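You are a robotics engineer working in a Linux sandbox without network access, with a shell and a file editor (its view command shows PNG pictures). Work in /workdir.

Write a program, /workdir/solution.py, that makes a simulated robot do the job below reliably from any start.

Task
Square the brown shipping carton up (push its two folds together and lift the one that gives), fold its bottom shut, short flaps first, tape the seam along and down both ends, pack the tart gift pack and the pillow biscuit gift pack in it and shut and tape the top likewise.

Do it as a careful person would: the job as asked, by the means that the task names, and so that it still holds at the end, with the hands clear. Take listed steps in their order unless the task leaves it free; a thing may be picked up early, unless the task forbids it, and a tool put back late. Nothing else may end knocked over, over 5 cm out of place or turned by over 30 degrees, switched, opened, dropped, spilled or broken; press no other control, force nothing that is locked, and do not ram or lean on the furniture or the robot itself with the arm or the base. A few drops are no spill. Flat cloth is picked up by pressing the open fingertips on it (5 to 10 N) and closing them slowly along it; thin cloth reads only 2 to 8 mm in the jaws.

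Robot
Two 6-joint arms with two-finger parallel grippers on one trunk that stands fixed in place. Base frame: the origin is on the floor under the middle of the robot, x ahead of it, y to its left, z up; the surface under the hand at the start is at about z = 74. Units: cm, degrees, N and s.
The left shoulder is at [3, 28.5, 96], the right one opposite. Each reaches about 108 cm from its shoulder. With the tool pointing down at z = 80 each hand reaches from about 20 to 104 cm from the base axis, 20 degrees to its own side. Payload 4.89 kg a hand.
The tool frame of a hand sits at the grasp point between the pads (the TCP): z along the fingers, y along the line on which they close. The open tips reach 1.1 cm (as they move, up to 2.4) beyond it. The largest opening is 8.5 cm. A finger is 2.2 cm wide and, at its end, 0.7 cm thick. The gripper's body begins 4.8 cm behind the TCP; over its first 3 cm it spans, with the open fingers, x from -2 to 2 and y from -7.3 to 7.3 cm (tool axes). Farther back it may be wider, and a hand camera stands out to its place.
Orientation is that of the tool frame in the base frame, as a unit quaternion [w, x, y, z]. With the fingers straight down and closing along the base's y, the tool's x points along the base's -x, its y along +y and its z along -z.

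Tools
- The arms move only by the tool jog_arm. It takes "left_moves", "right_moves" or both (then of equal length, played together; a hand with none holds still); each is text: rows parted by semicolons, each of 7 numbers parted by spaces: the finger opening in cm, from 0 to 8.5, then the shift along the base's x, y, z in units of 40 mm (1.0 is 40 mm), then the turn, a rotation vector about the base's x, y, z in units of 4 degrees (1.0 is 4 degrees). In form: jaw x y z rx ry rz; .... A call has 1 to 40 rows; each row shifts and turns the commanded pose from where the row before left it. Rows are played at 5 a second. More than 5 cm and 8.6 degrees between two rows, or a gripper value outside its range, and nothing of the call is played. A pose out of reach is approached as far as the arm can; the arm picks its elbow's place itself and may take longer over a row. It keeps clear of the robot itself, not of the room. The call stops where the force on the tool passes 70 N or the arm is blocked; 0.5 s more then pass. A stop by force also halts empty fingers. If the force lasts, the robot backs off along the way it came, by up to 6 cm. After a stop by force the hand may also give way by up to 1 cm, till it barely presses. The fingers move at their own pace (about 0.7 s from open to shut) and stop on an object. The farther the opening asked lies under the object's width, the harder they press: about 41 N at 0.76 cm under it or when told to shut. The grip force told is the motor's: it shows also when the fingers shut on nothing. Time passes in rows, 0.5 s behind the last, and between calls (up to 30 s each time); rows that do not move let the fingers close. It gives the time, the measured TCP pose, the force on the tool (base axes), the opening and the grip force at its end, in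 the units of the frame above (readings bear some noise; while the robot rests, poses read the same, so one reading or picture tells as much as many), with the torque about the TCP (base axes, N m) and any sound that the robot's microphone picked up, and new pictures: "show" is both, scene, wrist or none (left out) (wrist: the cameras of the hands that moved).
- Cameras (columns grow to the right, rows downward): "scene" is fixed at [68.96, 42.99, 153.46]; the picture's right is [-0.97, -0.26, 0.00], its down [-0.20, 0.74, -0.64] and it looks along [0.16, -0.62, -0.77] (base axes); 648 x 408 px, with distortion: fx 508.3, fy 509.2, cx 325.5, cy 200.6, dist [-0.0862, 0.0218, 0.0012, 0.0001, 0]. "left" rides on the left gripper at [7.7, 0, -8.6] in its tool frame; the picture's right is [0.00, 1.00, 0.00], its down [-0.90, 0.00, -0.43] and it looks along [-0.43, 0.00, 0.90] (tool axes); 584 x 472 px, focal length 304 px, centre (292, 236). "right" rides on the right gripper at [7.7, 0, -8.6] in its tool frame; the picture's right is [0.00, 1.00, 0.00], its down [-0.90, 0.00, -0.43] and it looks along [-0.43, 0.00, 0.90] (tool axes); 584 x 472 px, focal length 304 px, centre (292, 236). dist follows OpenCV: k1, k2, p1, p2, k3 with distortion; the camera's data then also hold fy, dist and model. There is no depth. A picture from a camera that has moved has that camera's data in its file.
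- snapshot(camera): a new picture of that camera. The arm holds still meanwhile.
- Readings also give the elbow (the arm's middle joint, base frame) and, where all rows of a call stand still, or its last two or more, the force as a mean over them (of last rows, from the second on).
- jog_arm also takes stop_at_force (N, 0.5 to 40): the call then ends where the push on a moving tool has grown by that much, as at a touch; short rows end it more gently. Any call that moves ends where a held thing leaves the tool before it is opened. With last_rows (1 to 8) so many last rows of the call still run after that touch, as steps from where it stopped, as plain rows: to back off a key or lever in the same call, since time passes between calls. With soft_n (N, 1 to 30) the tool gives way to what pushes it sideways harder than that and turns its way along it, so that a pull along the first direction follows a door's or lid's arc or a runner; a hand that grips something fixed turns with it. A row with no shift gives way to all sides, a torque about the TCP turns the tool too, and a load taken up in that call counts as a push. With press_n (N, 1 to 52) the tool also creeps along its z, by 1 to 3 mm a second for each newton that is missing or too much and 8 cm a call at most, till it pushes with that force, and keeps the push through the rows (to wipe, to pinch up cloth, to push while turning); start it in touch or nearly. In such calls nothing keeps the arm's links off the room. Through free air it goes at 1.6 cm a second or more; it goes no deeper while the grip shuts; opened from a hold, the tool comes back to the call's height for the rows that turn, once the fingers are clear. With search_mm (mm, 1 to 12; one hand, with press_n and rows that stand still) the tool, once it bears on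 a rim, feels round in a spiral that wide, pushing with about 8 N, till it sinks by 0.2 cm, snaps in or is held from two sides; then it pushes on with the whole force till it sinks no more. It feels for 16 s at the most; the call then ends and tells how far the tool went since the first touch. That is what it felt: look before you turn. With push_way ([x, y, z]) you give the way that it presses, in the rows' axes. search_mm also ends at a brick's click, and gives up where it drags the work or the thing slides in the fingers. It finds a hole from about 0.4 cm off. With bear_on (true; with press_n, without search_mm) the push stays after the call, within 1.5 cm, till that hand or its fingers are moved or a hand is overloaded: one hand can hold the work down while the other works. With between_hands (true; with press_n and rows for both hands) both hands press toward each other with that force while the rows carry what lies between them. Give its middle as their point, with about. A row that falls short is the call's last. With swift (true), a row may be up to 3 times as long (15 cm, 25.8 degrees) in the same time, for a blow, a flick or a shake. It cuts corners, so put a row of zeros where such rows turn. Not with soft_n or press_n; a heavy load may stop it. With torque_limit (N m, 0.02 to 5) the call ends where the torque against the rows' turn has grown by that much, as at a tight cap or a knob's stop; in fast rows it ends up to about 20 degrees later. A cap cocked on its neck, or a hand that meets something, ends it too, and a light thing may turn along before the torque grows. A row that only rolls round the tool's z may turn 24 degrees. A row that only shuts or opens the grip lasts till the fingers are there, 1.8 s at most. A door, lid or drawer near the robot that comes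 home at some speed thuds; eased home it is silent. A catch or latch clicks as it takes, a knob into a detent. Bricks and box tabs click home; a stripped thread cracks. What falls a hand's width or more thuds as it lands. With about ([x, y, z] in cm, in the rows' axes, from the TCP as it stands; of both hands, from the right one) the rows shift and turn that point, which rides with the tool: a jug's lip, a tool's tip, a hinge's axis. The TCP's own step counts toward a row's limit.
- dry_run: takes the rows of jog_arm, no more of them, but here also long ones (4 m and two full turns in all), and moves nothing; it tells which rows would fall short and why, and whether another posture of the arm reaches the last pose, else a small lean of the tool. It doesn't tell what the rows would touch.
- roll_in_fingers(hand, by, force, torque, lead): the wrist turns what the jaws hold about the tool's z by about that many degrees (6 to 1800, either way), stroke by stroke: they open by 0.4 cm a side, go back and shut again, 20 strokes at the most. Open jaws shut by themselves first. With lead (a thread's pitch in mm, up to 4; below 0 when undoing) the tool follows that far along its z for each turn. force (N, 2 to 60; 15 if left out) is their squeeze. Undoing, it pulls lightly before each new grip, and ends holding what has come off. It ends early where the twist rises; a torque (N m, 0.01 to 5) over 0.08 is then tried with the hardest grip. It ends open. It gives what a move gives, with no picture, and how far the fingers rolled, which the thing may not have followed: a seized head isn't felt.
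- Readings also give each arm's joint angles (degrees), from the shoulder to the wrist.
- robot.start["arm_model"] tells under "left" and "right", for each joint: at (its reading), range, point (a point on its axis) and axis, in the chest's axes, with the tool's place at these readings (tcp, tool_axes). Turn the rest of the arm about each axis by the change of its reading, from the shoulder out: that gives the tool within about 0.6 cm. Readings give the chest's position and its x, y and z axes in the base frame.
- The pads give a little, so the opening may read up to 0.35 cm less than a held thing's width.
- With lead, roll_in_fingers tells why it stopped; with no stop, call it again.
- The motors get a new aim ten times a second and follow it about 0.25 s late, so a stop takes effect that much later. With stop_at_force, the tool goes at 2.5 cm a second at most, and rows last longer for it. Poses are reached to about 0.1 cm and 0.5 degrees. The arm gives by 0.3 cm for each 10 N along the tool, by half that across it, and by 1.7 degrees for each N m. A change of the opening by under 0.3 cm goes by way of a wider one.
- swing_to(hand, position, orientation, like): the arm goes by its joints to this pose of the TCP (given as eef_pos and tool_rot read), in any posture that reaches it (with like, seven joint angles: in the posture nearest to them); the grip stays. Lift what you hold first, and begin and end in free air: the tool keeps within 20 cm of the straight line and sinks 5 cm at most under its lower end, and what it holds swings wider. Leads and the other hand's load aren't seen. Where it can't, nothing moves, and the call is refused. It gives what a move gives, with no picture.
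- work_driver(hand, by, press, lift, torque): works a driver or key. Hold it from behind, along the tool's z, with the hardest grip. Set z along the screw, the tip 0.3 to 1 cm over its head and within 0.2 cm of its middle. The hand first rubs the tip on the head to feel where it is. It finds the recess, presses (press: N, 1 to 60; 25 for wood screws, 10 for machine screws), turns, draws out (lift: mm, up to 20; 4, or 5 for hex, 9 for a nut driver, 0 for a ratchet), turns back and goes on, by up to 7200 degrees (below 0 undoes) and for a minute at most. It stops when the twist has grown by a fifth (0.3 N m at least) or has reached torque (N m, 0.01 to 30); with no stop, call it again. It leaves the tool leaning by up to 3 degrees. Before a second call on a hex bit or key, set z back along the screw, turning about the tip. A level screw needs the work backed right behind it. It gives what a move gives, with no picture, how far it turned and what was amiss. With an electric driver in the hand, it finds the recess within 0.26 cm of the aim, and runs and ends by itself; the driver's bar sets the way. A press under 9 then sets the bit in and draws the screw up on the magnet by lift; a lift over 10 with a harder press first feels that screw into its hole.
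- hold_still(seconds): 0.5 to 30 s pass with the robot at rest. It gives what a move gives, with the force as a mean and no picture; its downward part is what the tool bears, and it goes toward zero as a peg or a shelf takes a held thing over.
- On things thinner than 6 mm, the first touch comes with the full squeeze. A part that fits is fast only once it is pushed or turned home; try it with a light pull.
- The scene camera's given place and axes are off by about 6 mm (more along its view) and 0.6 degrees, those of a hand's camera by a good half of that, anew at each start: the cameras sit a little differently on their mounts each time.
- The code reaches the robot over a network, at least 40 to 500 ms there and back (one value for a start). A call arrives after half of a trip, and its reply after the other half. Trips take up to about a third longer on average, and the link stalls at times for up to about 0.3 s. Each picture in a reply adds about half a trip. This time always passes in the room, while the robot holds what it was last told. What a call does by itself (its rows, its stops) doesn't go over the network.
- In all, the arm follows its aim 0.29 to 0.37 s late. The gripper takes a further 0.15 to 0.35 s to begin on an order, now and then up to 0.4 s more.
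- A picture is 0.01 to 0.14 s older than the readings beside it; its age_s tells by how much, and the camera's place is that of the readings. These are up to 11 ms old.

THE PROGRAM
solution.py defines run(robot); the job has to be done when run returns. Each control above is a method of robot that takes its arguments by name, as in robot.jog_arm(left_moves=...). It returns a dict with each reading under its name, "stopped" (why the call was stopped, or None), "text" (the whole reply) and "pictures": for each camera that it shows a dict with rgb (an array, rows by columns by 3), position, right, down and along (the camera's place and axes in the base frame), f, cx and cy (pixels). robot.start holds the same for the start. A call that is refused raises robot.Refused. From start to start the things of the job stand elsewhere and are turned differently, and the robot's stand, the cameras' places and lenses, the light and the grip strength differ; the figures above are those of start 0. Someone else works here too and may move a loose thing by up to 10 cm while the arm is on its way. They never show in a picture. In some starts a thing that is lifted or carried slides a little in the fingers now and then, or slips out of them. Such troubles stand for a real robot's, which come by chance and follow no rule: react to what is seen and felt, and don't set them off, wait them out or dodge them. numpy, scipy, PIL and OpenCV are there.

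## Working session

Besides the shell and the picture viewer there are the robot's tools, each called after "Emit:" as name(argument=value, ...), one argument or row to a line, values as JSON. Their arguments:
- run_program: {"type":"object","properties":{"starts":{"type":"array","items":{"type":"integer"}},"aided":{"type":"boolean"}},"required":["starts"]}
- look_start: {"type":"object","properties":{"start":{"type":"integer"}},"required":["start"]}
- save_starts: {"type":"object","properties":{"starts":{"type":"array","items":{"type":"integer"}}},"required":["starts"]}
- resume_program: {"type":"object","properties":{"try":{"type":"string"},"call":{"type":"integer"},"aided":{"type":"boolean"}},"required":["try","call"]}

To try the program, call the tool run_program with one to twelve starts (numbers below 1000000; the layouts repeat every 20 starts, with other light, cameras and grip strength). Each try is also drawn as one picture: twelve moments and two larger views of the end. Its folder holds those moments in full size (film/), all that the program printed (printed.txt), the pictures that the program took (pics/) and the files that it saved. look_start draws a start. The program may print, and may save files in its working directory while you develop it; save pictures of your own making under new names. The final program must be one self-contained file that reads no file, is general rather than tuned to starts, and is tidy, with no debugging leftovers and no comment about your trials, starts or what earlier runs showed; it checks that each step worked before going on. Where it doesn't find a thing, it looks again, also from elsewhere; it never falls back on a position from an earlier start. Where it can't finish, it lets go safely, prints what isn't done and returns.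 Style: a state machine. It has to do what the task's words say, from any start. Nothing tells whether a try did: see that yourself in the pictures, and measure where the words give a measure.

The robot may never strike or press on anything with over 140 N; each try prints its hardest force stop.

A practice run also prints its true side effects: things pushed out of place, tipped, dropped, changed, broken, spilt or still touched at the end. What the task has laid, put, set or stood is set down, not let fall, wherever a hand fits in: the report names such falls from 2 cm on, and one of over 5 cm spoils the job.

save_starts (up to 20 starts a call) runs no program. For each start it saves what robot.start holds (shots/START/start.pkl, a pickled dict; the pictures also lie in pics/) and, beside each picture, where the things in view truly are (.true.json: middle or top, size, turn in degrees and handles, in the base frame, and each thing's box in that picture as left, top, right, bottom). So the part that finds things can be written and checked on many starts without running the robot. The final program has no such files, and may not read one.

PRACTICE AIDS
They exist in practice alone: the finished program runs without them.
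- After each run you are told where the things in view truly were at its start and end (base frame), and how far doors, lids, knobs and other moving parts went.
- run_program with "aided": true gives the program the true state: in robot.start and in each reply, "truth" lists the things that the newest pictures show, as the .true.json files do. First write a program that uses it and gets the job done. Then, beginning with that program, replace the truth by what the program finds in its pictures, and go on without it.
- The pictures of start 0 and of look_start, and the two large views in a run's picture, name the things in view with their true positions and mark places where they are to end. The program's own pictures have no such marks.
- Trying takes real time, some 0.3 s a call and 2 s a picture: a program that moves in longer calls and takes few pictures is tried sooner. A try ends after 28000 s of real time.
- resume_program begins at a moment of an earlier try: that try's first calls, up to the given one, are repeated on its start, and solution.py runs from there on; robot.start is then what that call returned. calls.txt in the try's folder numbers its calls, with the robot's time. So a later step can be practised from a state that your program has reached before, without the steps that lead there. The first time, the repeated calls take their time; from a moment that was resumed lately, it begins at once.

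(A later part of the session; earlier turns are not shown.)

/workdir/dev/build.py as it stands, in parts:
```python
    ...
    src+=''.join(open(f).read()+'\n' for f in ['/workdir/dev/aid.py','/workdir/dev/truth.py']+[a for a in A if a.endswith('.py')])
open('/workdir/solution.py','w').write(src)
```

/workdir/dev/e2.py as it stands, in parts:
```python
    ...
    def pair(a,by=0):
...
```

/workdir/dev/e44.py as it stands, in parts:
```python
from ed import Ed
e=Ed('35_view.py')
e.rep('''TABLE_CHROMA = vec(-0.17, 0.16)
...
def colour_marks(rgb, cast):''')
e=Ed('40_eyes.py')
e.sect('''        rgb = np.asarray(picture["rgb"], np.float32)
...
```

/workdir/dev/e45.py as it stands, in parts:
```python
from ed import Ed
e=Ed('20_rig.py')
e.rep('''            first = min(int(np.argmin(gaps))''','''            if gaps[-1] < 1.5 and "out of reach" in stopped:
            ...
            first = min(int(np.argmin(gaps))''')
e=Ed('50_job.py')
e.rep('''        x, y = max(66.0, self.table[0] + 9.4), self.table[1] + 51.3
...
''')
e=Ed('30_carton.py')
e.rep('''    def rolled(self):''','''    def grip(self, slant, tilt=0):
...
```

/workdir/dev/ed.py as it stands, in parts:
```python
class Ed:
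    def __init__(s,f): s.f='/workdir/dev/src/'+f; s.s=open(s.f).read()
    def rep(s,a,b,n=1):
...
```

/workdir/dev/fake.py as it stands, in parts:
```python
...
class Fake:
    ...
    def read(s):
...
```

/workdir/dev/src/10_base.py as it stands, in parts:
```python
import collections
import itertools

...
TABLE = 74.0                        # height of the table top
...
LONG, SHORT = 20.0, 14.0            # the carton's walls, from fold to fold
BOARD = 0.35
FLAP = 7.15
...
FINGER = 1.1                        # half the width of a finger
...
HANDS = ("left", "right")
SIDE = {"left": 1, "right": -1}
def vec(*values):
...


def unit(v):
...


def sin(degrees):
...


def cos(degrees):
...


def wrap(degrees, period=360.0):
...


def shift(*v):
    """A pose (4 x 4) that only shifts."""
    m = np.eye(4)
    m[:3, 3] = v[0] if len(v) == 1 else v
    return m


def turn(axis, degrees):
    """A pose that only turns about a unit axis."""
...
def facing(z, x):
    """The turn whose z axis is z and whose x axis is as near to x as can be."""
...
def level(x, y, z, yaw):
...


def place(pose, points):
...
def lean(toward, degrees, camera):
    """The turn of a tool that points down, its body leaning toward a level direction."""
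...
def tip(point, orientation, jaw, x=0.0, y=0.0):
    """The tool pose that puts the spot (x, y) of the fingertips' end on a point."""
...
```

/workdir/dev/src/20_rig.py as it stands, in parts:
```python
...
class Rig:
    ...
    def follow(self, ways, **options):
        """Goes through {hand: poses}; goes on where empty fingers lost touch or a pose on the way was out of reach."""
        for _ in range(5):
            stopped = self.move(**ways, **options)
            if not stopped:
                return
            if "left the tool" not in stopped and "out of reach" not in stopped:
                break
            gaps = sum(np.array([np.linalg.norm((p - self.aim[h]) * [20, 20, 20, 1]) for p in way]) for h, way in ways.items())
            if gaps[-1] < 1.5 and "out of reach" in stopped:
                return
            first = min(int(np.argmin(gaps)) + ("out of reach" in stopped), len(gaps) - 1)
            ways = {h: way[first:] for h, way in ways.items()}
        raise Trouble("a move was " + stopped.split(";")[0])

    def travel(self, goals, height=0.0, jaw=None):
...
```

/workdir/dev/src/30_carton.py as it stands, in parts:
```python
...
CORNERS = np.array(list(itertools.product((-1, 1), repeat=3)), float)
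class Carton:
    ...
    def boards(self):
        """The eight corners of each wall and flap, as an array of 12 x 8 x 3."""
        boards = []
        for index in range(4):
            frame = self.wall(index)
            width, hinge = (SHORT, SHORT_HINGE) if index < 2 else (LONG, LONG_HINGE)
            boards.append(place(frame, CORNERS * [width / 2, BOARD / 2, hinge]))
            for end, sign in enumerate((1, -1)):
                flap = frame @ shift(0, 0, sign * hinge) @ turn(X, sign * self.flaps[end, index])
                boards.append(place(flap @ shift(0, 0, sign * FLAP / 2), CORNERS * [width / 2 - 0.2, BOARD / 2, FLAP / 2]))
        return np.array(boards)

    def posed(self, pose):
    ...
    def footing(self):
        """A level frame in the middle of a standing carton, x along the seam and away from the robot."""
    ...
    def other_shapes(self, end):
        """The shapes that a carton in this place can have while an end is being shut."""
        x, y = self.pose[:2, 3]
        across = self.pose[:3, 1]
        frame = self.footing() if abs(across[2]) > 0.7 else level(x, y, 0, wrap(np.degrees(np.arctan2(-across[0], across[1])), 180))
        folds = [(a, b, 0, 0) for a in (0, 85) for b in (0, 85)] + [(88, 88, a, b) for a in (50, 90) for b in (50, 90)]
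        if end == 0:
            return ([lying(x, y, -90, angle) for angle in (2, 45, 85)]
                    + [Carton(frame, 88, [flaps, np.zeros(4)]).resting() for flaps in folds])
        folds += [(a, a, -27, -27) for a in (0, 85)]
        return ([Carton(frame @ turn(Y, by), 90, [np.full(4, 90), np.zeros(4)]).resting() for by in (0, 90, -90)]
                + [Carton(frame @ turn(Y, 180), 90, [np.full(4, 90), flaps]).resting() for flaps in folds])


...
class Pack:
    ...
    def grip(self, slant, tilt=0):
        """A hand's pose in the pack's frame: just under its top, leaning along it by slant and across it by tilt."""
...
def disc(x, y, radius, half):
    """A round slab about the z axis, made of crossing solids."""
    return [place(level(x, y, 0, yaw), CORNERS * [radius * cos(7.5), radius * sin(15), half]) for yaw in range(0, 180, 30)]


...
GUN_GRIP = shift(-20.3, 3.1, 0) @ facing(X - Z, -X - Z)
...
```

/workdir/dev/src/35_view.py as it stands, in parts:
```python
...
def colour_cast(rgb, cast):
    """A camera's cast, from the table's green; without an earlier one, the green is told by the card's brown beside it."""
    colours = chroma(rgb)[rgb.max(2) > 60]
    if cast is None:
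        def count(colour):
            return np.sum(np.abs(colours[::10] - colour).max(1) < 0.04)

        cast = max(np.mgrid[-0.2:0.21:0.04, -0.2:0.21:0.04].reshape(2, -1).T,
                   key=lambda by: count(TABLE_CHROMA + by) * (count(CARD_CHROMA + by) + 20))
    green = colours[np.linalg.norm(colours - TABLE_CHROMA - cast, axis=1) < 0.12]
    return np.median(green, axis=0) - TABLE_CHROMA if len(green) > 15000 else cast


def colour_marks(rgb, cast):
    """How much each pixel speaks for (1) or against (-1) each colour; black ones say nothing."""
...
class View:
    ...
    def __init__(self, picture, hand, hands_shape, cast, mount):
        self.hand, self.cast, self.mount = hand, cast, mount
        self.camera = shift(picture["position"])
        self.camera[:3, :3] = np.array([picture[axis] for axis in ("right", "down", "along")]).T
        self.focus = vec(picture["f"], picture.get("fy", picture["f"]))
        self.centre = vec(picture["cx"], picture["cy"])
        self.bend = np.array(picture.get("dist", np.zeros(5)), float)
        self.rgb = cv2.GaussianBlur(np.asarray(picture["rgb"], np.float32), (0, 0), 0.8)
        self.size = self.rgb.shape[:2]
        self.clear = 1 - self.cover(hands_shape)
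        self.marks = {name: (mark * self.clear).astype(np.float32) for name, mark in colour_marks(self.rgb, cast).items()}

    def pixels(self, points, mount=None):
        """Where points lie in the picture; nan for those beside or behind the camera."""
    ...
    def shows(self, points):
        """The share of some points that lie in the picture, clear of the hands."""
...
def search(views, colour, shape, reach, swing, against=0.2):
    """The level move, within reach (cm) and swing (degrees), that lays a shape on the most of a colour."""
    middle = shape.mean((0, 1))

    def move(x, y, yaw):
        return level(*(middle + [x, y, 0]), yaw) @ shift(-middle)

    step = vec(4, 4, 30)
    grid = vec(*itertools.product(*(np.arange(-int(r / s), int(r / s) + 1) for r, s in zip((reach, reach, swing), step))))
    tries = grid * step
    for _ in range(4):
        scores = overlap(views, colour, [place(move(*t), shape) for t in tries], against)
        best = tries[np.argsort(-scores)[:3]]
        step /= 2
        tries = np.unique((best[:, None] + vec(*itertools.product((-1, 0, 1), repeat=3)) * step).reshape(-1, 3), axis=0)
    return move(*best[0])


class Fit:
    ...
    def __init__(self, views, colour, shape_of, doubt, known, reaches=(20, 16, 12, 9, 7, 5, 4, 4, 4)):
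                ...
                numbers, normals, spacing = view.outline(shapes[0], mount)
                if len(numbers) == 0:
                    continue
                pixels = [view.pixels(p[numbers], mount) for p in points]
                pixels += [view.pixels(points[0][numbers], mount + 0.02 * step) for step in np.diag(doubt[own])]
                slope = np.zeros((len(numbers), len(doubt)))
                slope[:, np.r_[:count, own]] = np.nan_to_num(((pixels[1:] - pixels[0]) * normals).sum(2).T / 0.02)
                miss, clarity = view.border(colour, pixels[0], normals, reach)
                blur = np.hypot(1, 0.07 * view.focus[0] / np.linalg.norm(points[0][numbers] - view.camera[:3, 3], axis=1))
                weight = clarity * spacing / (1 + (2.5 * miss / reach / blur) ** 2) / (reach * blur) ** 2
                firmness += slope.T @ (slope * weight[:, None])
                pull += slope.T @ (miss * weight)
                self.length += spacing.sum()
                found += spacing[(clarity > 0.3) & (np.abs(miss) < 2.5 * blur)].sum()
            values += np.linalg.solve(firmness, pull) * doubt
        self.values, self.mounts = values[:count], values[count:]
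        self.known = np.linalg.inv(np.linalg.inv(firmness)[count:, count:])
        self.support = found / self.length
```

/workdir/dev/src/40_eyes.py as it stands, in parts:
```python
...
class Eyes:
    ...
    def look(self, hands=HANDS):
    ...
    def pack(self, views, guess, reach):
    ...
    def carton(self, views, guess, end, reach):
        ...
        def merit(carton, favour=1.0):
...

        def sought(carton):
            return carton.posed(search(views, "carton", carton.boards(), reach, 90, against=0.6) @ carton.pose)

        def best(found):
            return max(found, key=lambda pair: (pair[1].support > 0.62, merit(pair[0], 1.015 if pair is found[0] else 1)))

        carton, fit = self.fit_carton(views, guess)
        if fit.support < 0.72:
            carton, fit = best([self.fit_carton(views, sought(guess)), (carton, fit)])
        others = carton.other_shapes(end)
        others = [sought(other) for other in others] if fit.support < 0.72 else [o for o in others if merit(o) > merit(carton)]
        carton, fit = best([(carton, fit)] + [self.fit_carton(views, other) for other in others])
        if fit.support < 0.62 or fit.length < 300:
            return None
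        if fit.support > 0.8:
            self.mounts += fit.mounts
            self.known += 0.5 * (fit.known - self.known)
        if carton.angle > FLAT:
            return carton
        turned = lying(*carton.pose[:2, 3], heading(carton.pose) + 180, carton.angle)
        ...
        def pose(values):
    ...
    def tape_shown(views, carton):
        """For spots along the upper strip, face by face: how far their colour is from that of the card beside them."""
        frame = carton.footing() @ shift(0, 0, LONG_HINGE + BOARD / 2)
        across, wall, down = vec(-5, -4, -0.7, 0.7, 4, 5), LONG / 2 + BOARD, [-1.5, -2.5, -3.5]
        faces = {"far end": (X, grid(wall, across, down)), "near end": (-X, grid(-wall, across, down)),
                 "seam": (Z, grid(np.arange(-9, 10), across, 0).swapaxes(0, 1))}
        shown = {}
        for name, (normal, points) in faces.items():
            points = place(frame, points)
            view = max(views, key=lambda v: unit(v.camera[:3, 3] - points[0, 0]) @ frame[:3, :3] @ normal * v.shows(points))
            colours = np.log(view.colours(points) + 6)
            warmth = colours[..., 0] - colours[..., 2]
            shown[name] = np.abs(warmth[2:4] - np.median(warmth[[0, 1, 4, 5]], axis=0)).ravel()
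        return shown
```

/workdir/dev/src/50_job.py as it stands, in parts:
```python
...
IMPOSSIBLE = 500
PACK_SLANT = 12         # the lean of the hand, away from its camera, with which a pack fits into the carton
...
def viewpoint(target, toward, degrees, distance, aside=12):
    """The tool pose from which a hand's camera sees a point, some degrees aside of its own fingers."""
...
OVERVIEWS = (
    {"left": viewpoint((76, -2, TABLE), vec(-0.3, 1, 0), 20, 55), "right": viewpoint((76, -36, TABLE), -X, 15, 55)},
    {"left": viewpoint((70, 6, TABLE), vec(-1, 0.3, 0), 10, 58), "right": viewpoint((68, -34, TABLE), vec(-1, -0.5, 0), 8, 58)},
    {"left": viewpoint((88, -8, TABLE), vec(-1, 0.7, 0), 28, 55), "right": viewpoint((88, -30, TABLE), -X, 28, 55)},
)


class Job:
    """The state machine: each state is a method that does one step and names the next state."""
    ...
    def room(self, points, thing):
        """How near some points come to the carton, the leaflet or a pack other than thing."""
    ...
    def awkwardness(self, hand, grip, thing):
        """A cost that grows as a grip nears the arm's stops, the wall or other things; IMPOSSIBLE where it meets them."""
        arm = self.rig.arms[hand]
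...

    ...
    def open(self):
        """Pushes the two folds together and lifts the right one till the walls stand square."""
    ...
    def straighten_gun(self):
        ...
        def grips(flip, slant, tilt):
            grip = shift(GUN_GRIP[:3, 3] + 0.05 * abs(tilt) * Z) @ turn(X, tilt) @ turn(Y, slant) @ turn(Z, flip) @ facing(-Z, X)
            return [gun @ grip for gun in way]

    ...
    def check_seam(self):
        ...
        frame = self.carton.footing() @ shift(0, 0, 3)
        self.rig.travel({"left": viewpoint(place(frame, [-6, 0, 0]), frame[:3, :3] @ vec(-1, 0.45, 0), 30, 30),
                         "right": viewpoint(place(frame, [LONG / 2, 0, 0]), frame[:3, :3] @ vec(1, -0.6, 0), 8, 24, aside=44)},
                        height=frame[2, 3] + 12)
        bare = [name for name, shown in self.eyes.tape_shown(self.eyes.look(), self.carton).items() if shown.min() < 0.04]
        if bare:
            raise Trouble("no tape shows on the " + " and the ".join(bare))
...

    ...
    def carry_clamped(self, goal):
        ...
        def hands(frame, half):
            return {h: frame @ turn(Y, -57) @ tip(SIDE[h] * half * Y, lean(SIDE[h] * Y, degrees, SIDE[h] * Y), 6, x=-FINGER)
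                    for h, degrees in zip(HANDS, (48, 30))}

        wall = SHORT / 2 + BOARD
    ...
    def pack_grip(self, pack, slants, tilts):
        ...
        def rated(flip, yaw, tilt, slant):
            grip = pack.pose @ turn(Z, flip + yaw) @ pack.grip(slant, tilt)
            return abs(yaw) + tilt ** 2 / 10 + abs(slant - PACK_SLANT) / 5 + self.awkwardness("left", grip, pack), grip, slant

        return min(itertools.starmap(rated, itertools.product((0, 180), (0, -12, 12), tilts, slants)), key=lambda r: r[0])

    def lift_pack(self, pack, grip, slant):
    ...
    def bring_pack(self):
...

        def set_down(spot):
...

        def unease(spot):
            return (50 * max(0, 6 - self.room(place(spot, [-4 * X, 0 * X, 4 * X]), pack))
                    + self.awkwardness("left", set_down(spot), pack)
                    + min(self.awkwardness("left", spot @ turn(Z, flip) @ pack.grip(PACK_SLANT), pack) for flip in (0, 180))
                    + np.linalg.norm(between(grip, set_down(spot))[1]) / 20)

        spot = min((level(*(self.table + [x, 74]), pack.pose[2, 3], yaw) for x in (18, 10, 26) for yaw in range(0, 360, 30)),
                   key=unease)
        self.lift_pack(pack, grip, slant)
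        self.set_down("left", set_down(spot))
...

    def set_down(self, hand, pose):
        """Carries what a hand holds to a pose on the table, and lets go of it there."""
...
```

```bash
cd /workdir/dev && cp -r src src_before_tidy && cat > /tmp/tidy.py <<'EOF'
import sys; sys.path.insert(0,'/workdir/dev')
from ed import Ed
Ed('10_base.py').rep('import collections\n','''"""Squares a flat carton up, shuts and tapes its bottom, packs two gift packs, and shuts and tapes its top.

The job is a state machine (class Job). After each step the hands' cameras fit a model of the carton to
what they see, and the shape that it has picks the next step; so a step that failed is done again.
Units are cm, degrees and N; a pose is a 4 x 4 matrix in the base frame.
"""

import collections
''').rep('"""A pose (4 x 4) that only shifts."""','"""A pose that only shifts."""')
Ed('20_rig.py').rep('''            gaps = sum(np.array([np.linalg.norm((p - self.aim[h]) * [20, 20, 20, 1]) for p in way]) for h, way in ways.items())
''','''            gaps = sum(np.array([np.linalg.norm((p - self.aim[h]) * [20, 20, 20, 1]) for p in way])
                       for h, way in ways.items())
''')
Ed('30_carton.py').rep('''                boards.append(place(flap @ shift(0, 0, sign * FLAP / 2), CORNERS * [width / 2 - 0.2, BOARD / 2, FLAP / 2]))
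''','''                boards.append(place(flap @ shift(0, 0, sign * FLAP / 2),
                                    CORNERS * [width / 2 - 0.2, BOARD / 2, FLAP / 2]))
''').rep('''        frame = self.footing() if abs(across[2]) > 0.7 else level(x, y, 0, wrap(np.degrees(np.arctan2(-across[0], across[1])), 180))
''','''        yaw = wrap(np.degrees(np.arctan2(-across[0], across[1])), 180)
        frame = self.footing() if abs(across[2]) > 0.7 else level(x, y, 0, yaw)
''').rep('''    return [place(level(x, y, 0, yaw), CORNERS * [radius * cos(7.5), radius * sin(15), half]) for yaw in range(0, 180, 30)]
''','''    solid = CORNERS * [radius * cos(7.5), radius * sin(15), half]
    return [place(level(x, y, 0, yaw), solid) for yaw in range(0, 180, 30)]
''')
Ed('35_view.py').rep('''"""A camera's cast, from the table's green; without an earlier one, the green is told by the card's brown beside it."""''',
'''"""A camera's cast, from the table's green; at first that is told by the card's brown beside it."""''').rep('''        self.marks = {name: (mark * self.clear).astype(np.float32) for name, mark in colour_marks(self.rgb, cast).items()}
''','''        self.marks = {name: (mark * self.clear).astype(np.float32)
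                      for name, mark in colour_marks(self.rgb, cast).items()}
''').rep('''    grid = vec(*itertools.product(*(np.arange(-int(r / s), int(r / s) + 1) for r, s in zip((reach, reach, swing), step))))
    tries = grid * step
''','''    counts = (vec(reach, reach, swing) / step).astype(int)
    tries = vec(*itertools.product(*(range(-count, count + 1) for count in counts))) * step
''').rep('''        tries = np.unique((best[:, None] + vec(*itertools.product((-1, 0, 1), repeat=3)) * step).reshape(-1, 3), axis=0)
''','''        around = vec(*itertools.product((-1, 0, 1), repeat=3)) * step
        tries = np.unique((best[:, None] + around).reshape(-1, 3), axis=0)
''').rep('''                blur = np.hypot(1, 0.07 * view.focus[0] / np.linalg.norm(points[0][numbers] - view.camera[:3, 3], axis=1))
''','''                distance = np.linalg.norm(points[0][numbers] - view.camera[:3, 3], axis=1)
                blur = np.hypot(1, 0.07 * view.focus[0] / distance)
''')
Ed('40_eyes.py').rep('''            return max(found, key=lambda pair: (pair[1].support > 0.62, merit(pair[0], 1.015 if pair is found[0] else 1)))
''','''            return max(found, key=lambda pair: (pair[1].support > 0.62,
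                                                merit(pair[0], 1.015 if pair is found[0] else 1)))
''').rep('''        others = [sought(other) for other in others] if fit.support < 0.72 else [o for o in others if merit(o) > merit(carton)]
''','''        if fit.support < 0.72:
            others = [sought(other) for other in others]
        else:
            others = [other for other in others if merit(other) > merit(carton)]
''').rep('''            view = max(views, key=lambda v: unit(v.camera[:3, 3] - points[0, 0]) @ frame[:3, :3] @ normal * v.shows(points))
''','''            outward = frame[:3, :3] @ normal
            view = max(views, key=lambda v: unit(v.camera[:3, 3] - points[0, 0]) @ outward * v.shows(points))
''')
Ed('50_job.py').rep('''    {"left": viewpoint((76, -2, TABLE), vec(-0.3, 1, 0), 20, 55), "right": viewpoint((76, -36, TABLE), -X, 15, 55)},
    {"left": viewpoint((70, 6, TABLE), vec(-1, 0.3, 0), 10, 58), "right": viewpoint((68, -34, TABLE), vec(-1, -0.5, 0), 8, 58)},
    {"left": viewpoint((88, -8, TABLE), vec(-1, 0.7, 0), 28, 55), "right": viewpoint((88, -30, TABLE), -X, 28, 55)},
''','''    {"left": viewpoint((76, -2, TABLE), vec(-0.3, 1, 0), 20, 55),
     "right": viewpoint((76, -36, TABLE), -X, 15, 55)},
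    {"left": viewpoint((70, 6, TABLE), vec(-1, 0.3, 0), 10, 58),
     "right": viewpoint((68, -34, TABLE), vec(-1, -0.5, 0), 8, 58)},
    {"left": viewpoint((88, -8, TABLE), vec(-1, 0.7, 0), 28, 55),
     "right": viewpoint((88, -30, TABLE), -X, 28, 55)},
''').rep('''"""A cost that grows as a grip nears the arm's stops, the wall or other things; IMPOSSIBLE where it meets them."""''',
'''"""A cost that grows as a grip nears the arm's stops, the wall or other things, up to IMPOSSIBLE."""''').rep('''            grip = shift(GUN_GRIP[:3, 3] + 0.05 * abs(tilt) * Z) @ turn(X, tilt) @ turn(Y, slant) @ turn(Z, flip) @ facing(-Z, X)
''','''            grip = (shift(GUN_GRIP[:3, 3] + 0.05 * abs(tilt) * Z)
                    @ turn(X, tilt) @ turn(Y, slant) @ turn(Z, flip) @ facing(-Z, X))
''').rep('''        self.rig.travel({"left": viewpoint(place(frame, [-6, 0, 0]), frame[:3, :3] @ vec(-1, 0.45, 0), 30, 30),
                         "right": viewpoint(place(frame, [LONG / 2, 0, 0]), frame[:3, :3] @ vec(1, -0.6, 0), 8, 24, aside=44)},
                        height=frame[2, 3] + 12)
        bare = [name for name, shown in self.eyes.tape_shown(self.eyes.look(), self.carton).items() if shown.min() < 0.04]
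''','''        near = viewpoint(place(frame, [-6, 0, 0]), frame[:3, :3] @ vec(-1, 0.45, 0), 30, 30)
        far = viewpoint(place(frame, [LONG / 2, 0, 0]), frame[:3, :3] @ vec(1, -0.6, 0), 8, 24, aside=44)
        self.rig.travel({"left": near, "right": far}, height=frame[2, 3] + 12)
        faces = self.eyes.tape_shown(self.eyes.look(), self.carton)
        bare = [name for name, shown in faces.items() if shown.min() < 0.04]
''').rep('''            return {h: frame @ turn(Y, -57) @ tip(SIDE[h] * half * Y, lean(SIDE[h] * Y, degrees, SIDE[h] * Y), 6, x=-FINGER)
                    for h, degrees in zip(HANDS, (48, 30))}
''','''            return {h: frame @ turn(Y, -57) @ tip(half * outward, lean(outward, degrees, outward), 6, x=-FINGER)
                    for h, outward, degrees in (("left", Y, 48), ("right", -Y, 30))}
''').rep('''            return abs(yaw) + tilt ** 2 / 10 + abs(slant - PACK_SLANT) / 5 + self.awkwardness("left", grip, pack), grip, slant

        return min(itertools.starmap(rated, itertools.product((0, 180), (0, -12, 12), tilts, slants)), key=lambda r: r[0])
''','''            askew = abs(yaw) + tilt ** 2 / 10 + abs(slant - PACK_SLANT) / 5
            return askew + self.awkwardness("left", grip, pack), grip, slant

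        choices = itertools.product((0, 180), (0, -12, 12), tilts, slants)
        return min(itertools.starmap(rated, choices), key=lambda rating: rating[0])
''').rep('''            return (50 * max(0, 6 - self.room(place(spot, [-4 * X, 0 * X, 4 * X]), pack))
                    + self.awkwardness("left", set_down(spot), pack)
                    + min(self.awkwardness("left", spot @ turn(Z, flip) @ pack.grip(PACK_SLANT), pack) for flip in (0, 180))
''','''            next_grips = [spot @ turn(Z, flip) @ pack.grip(PACK_SLANT) for flip in (0, 180)]
            return (50 * max(0, 6 - self.room(place(spot, [-4 * X, 0 * X, 4 * X]), pack))
                    + self.awkwardness("left", set_down(spot), pack)
                    + min(self.awkwardness("left", next_grip, pack) for next_grip in next_grips)
''').rep('''        spot = min((level(*(self.table + [x, 74]), pack.pose[2, 3], yaw) for x in (18, 10, 26) for yaw in range(0, 360, 30)),
                   key=unease)
''','''        spot = min((level(*(self.table + [x, 74]), pack.pose[2, 3], yaw)
                    for x in (18, 10, 26) for yaw in range(0, 360, 30)), key=unease)
''')
EOF
python3 /tmp/tidy.py && cd /workdir && python3 dev/build.py && awk 'length>120{print FILENAME":"FNR": "$0}' dev/src/*; python3 -m pyflakes solution.py 2>&1 | head; grep -n "Refused" dev/aid.py dev/truth.py | head; python3 - <<'EOF'
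import ast,re,collections
s=open('/workdir/solution.py').read()
t=ast.parse(s)
names=set()
for n in ast.walk(t):
    if isinstance(n,(ast.FunctionDef,ast.ClassDef)): names.add(n.name)
for n in t.body:
    if isinstance(n,ast.Assign):
        for x in ast.walk(n.targets[0]):
            if isinstance(x,ast.Name): names.add(x.id)
for n in sorted(names):
    c=len(re.findall(r'\b'+n+r'\b',s))+s.count('"'+n.replace('_',' ')+'"')
    if c<2: print('unused',n)
EOF
```

```text
python3.13: No module named pyflakes
dev/aid.py:6:    def __init__(s,robot): s.r=robot; s.start=robot.start; s.Refused=robot.Refused; s.T={}; s.ever={}; s.last=robot.start; s.n=0; s.trace=False; s.take(robot.start)
unused run
```

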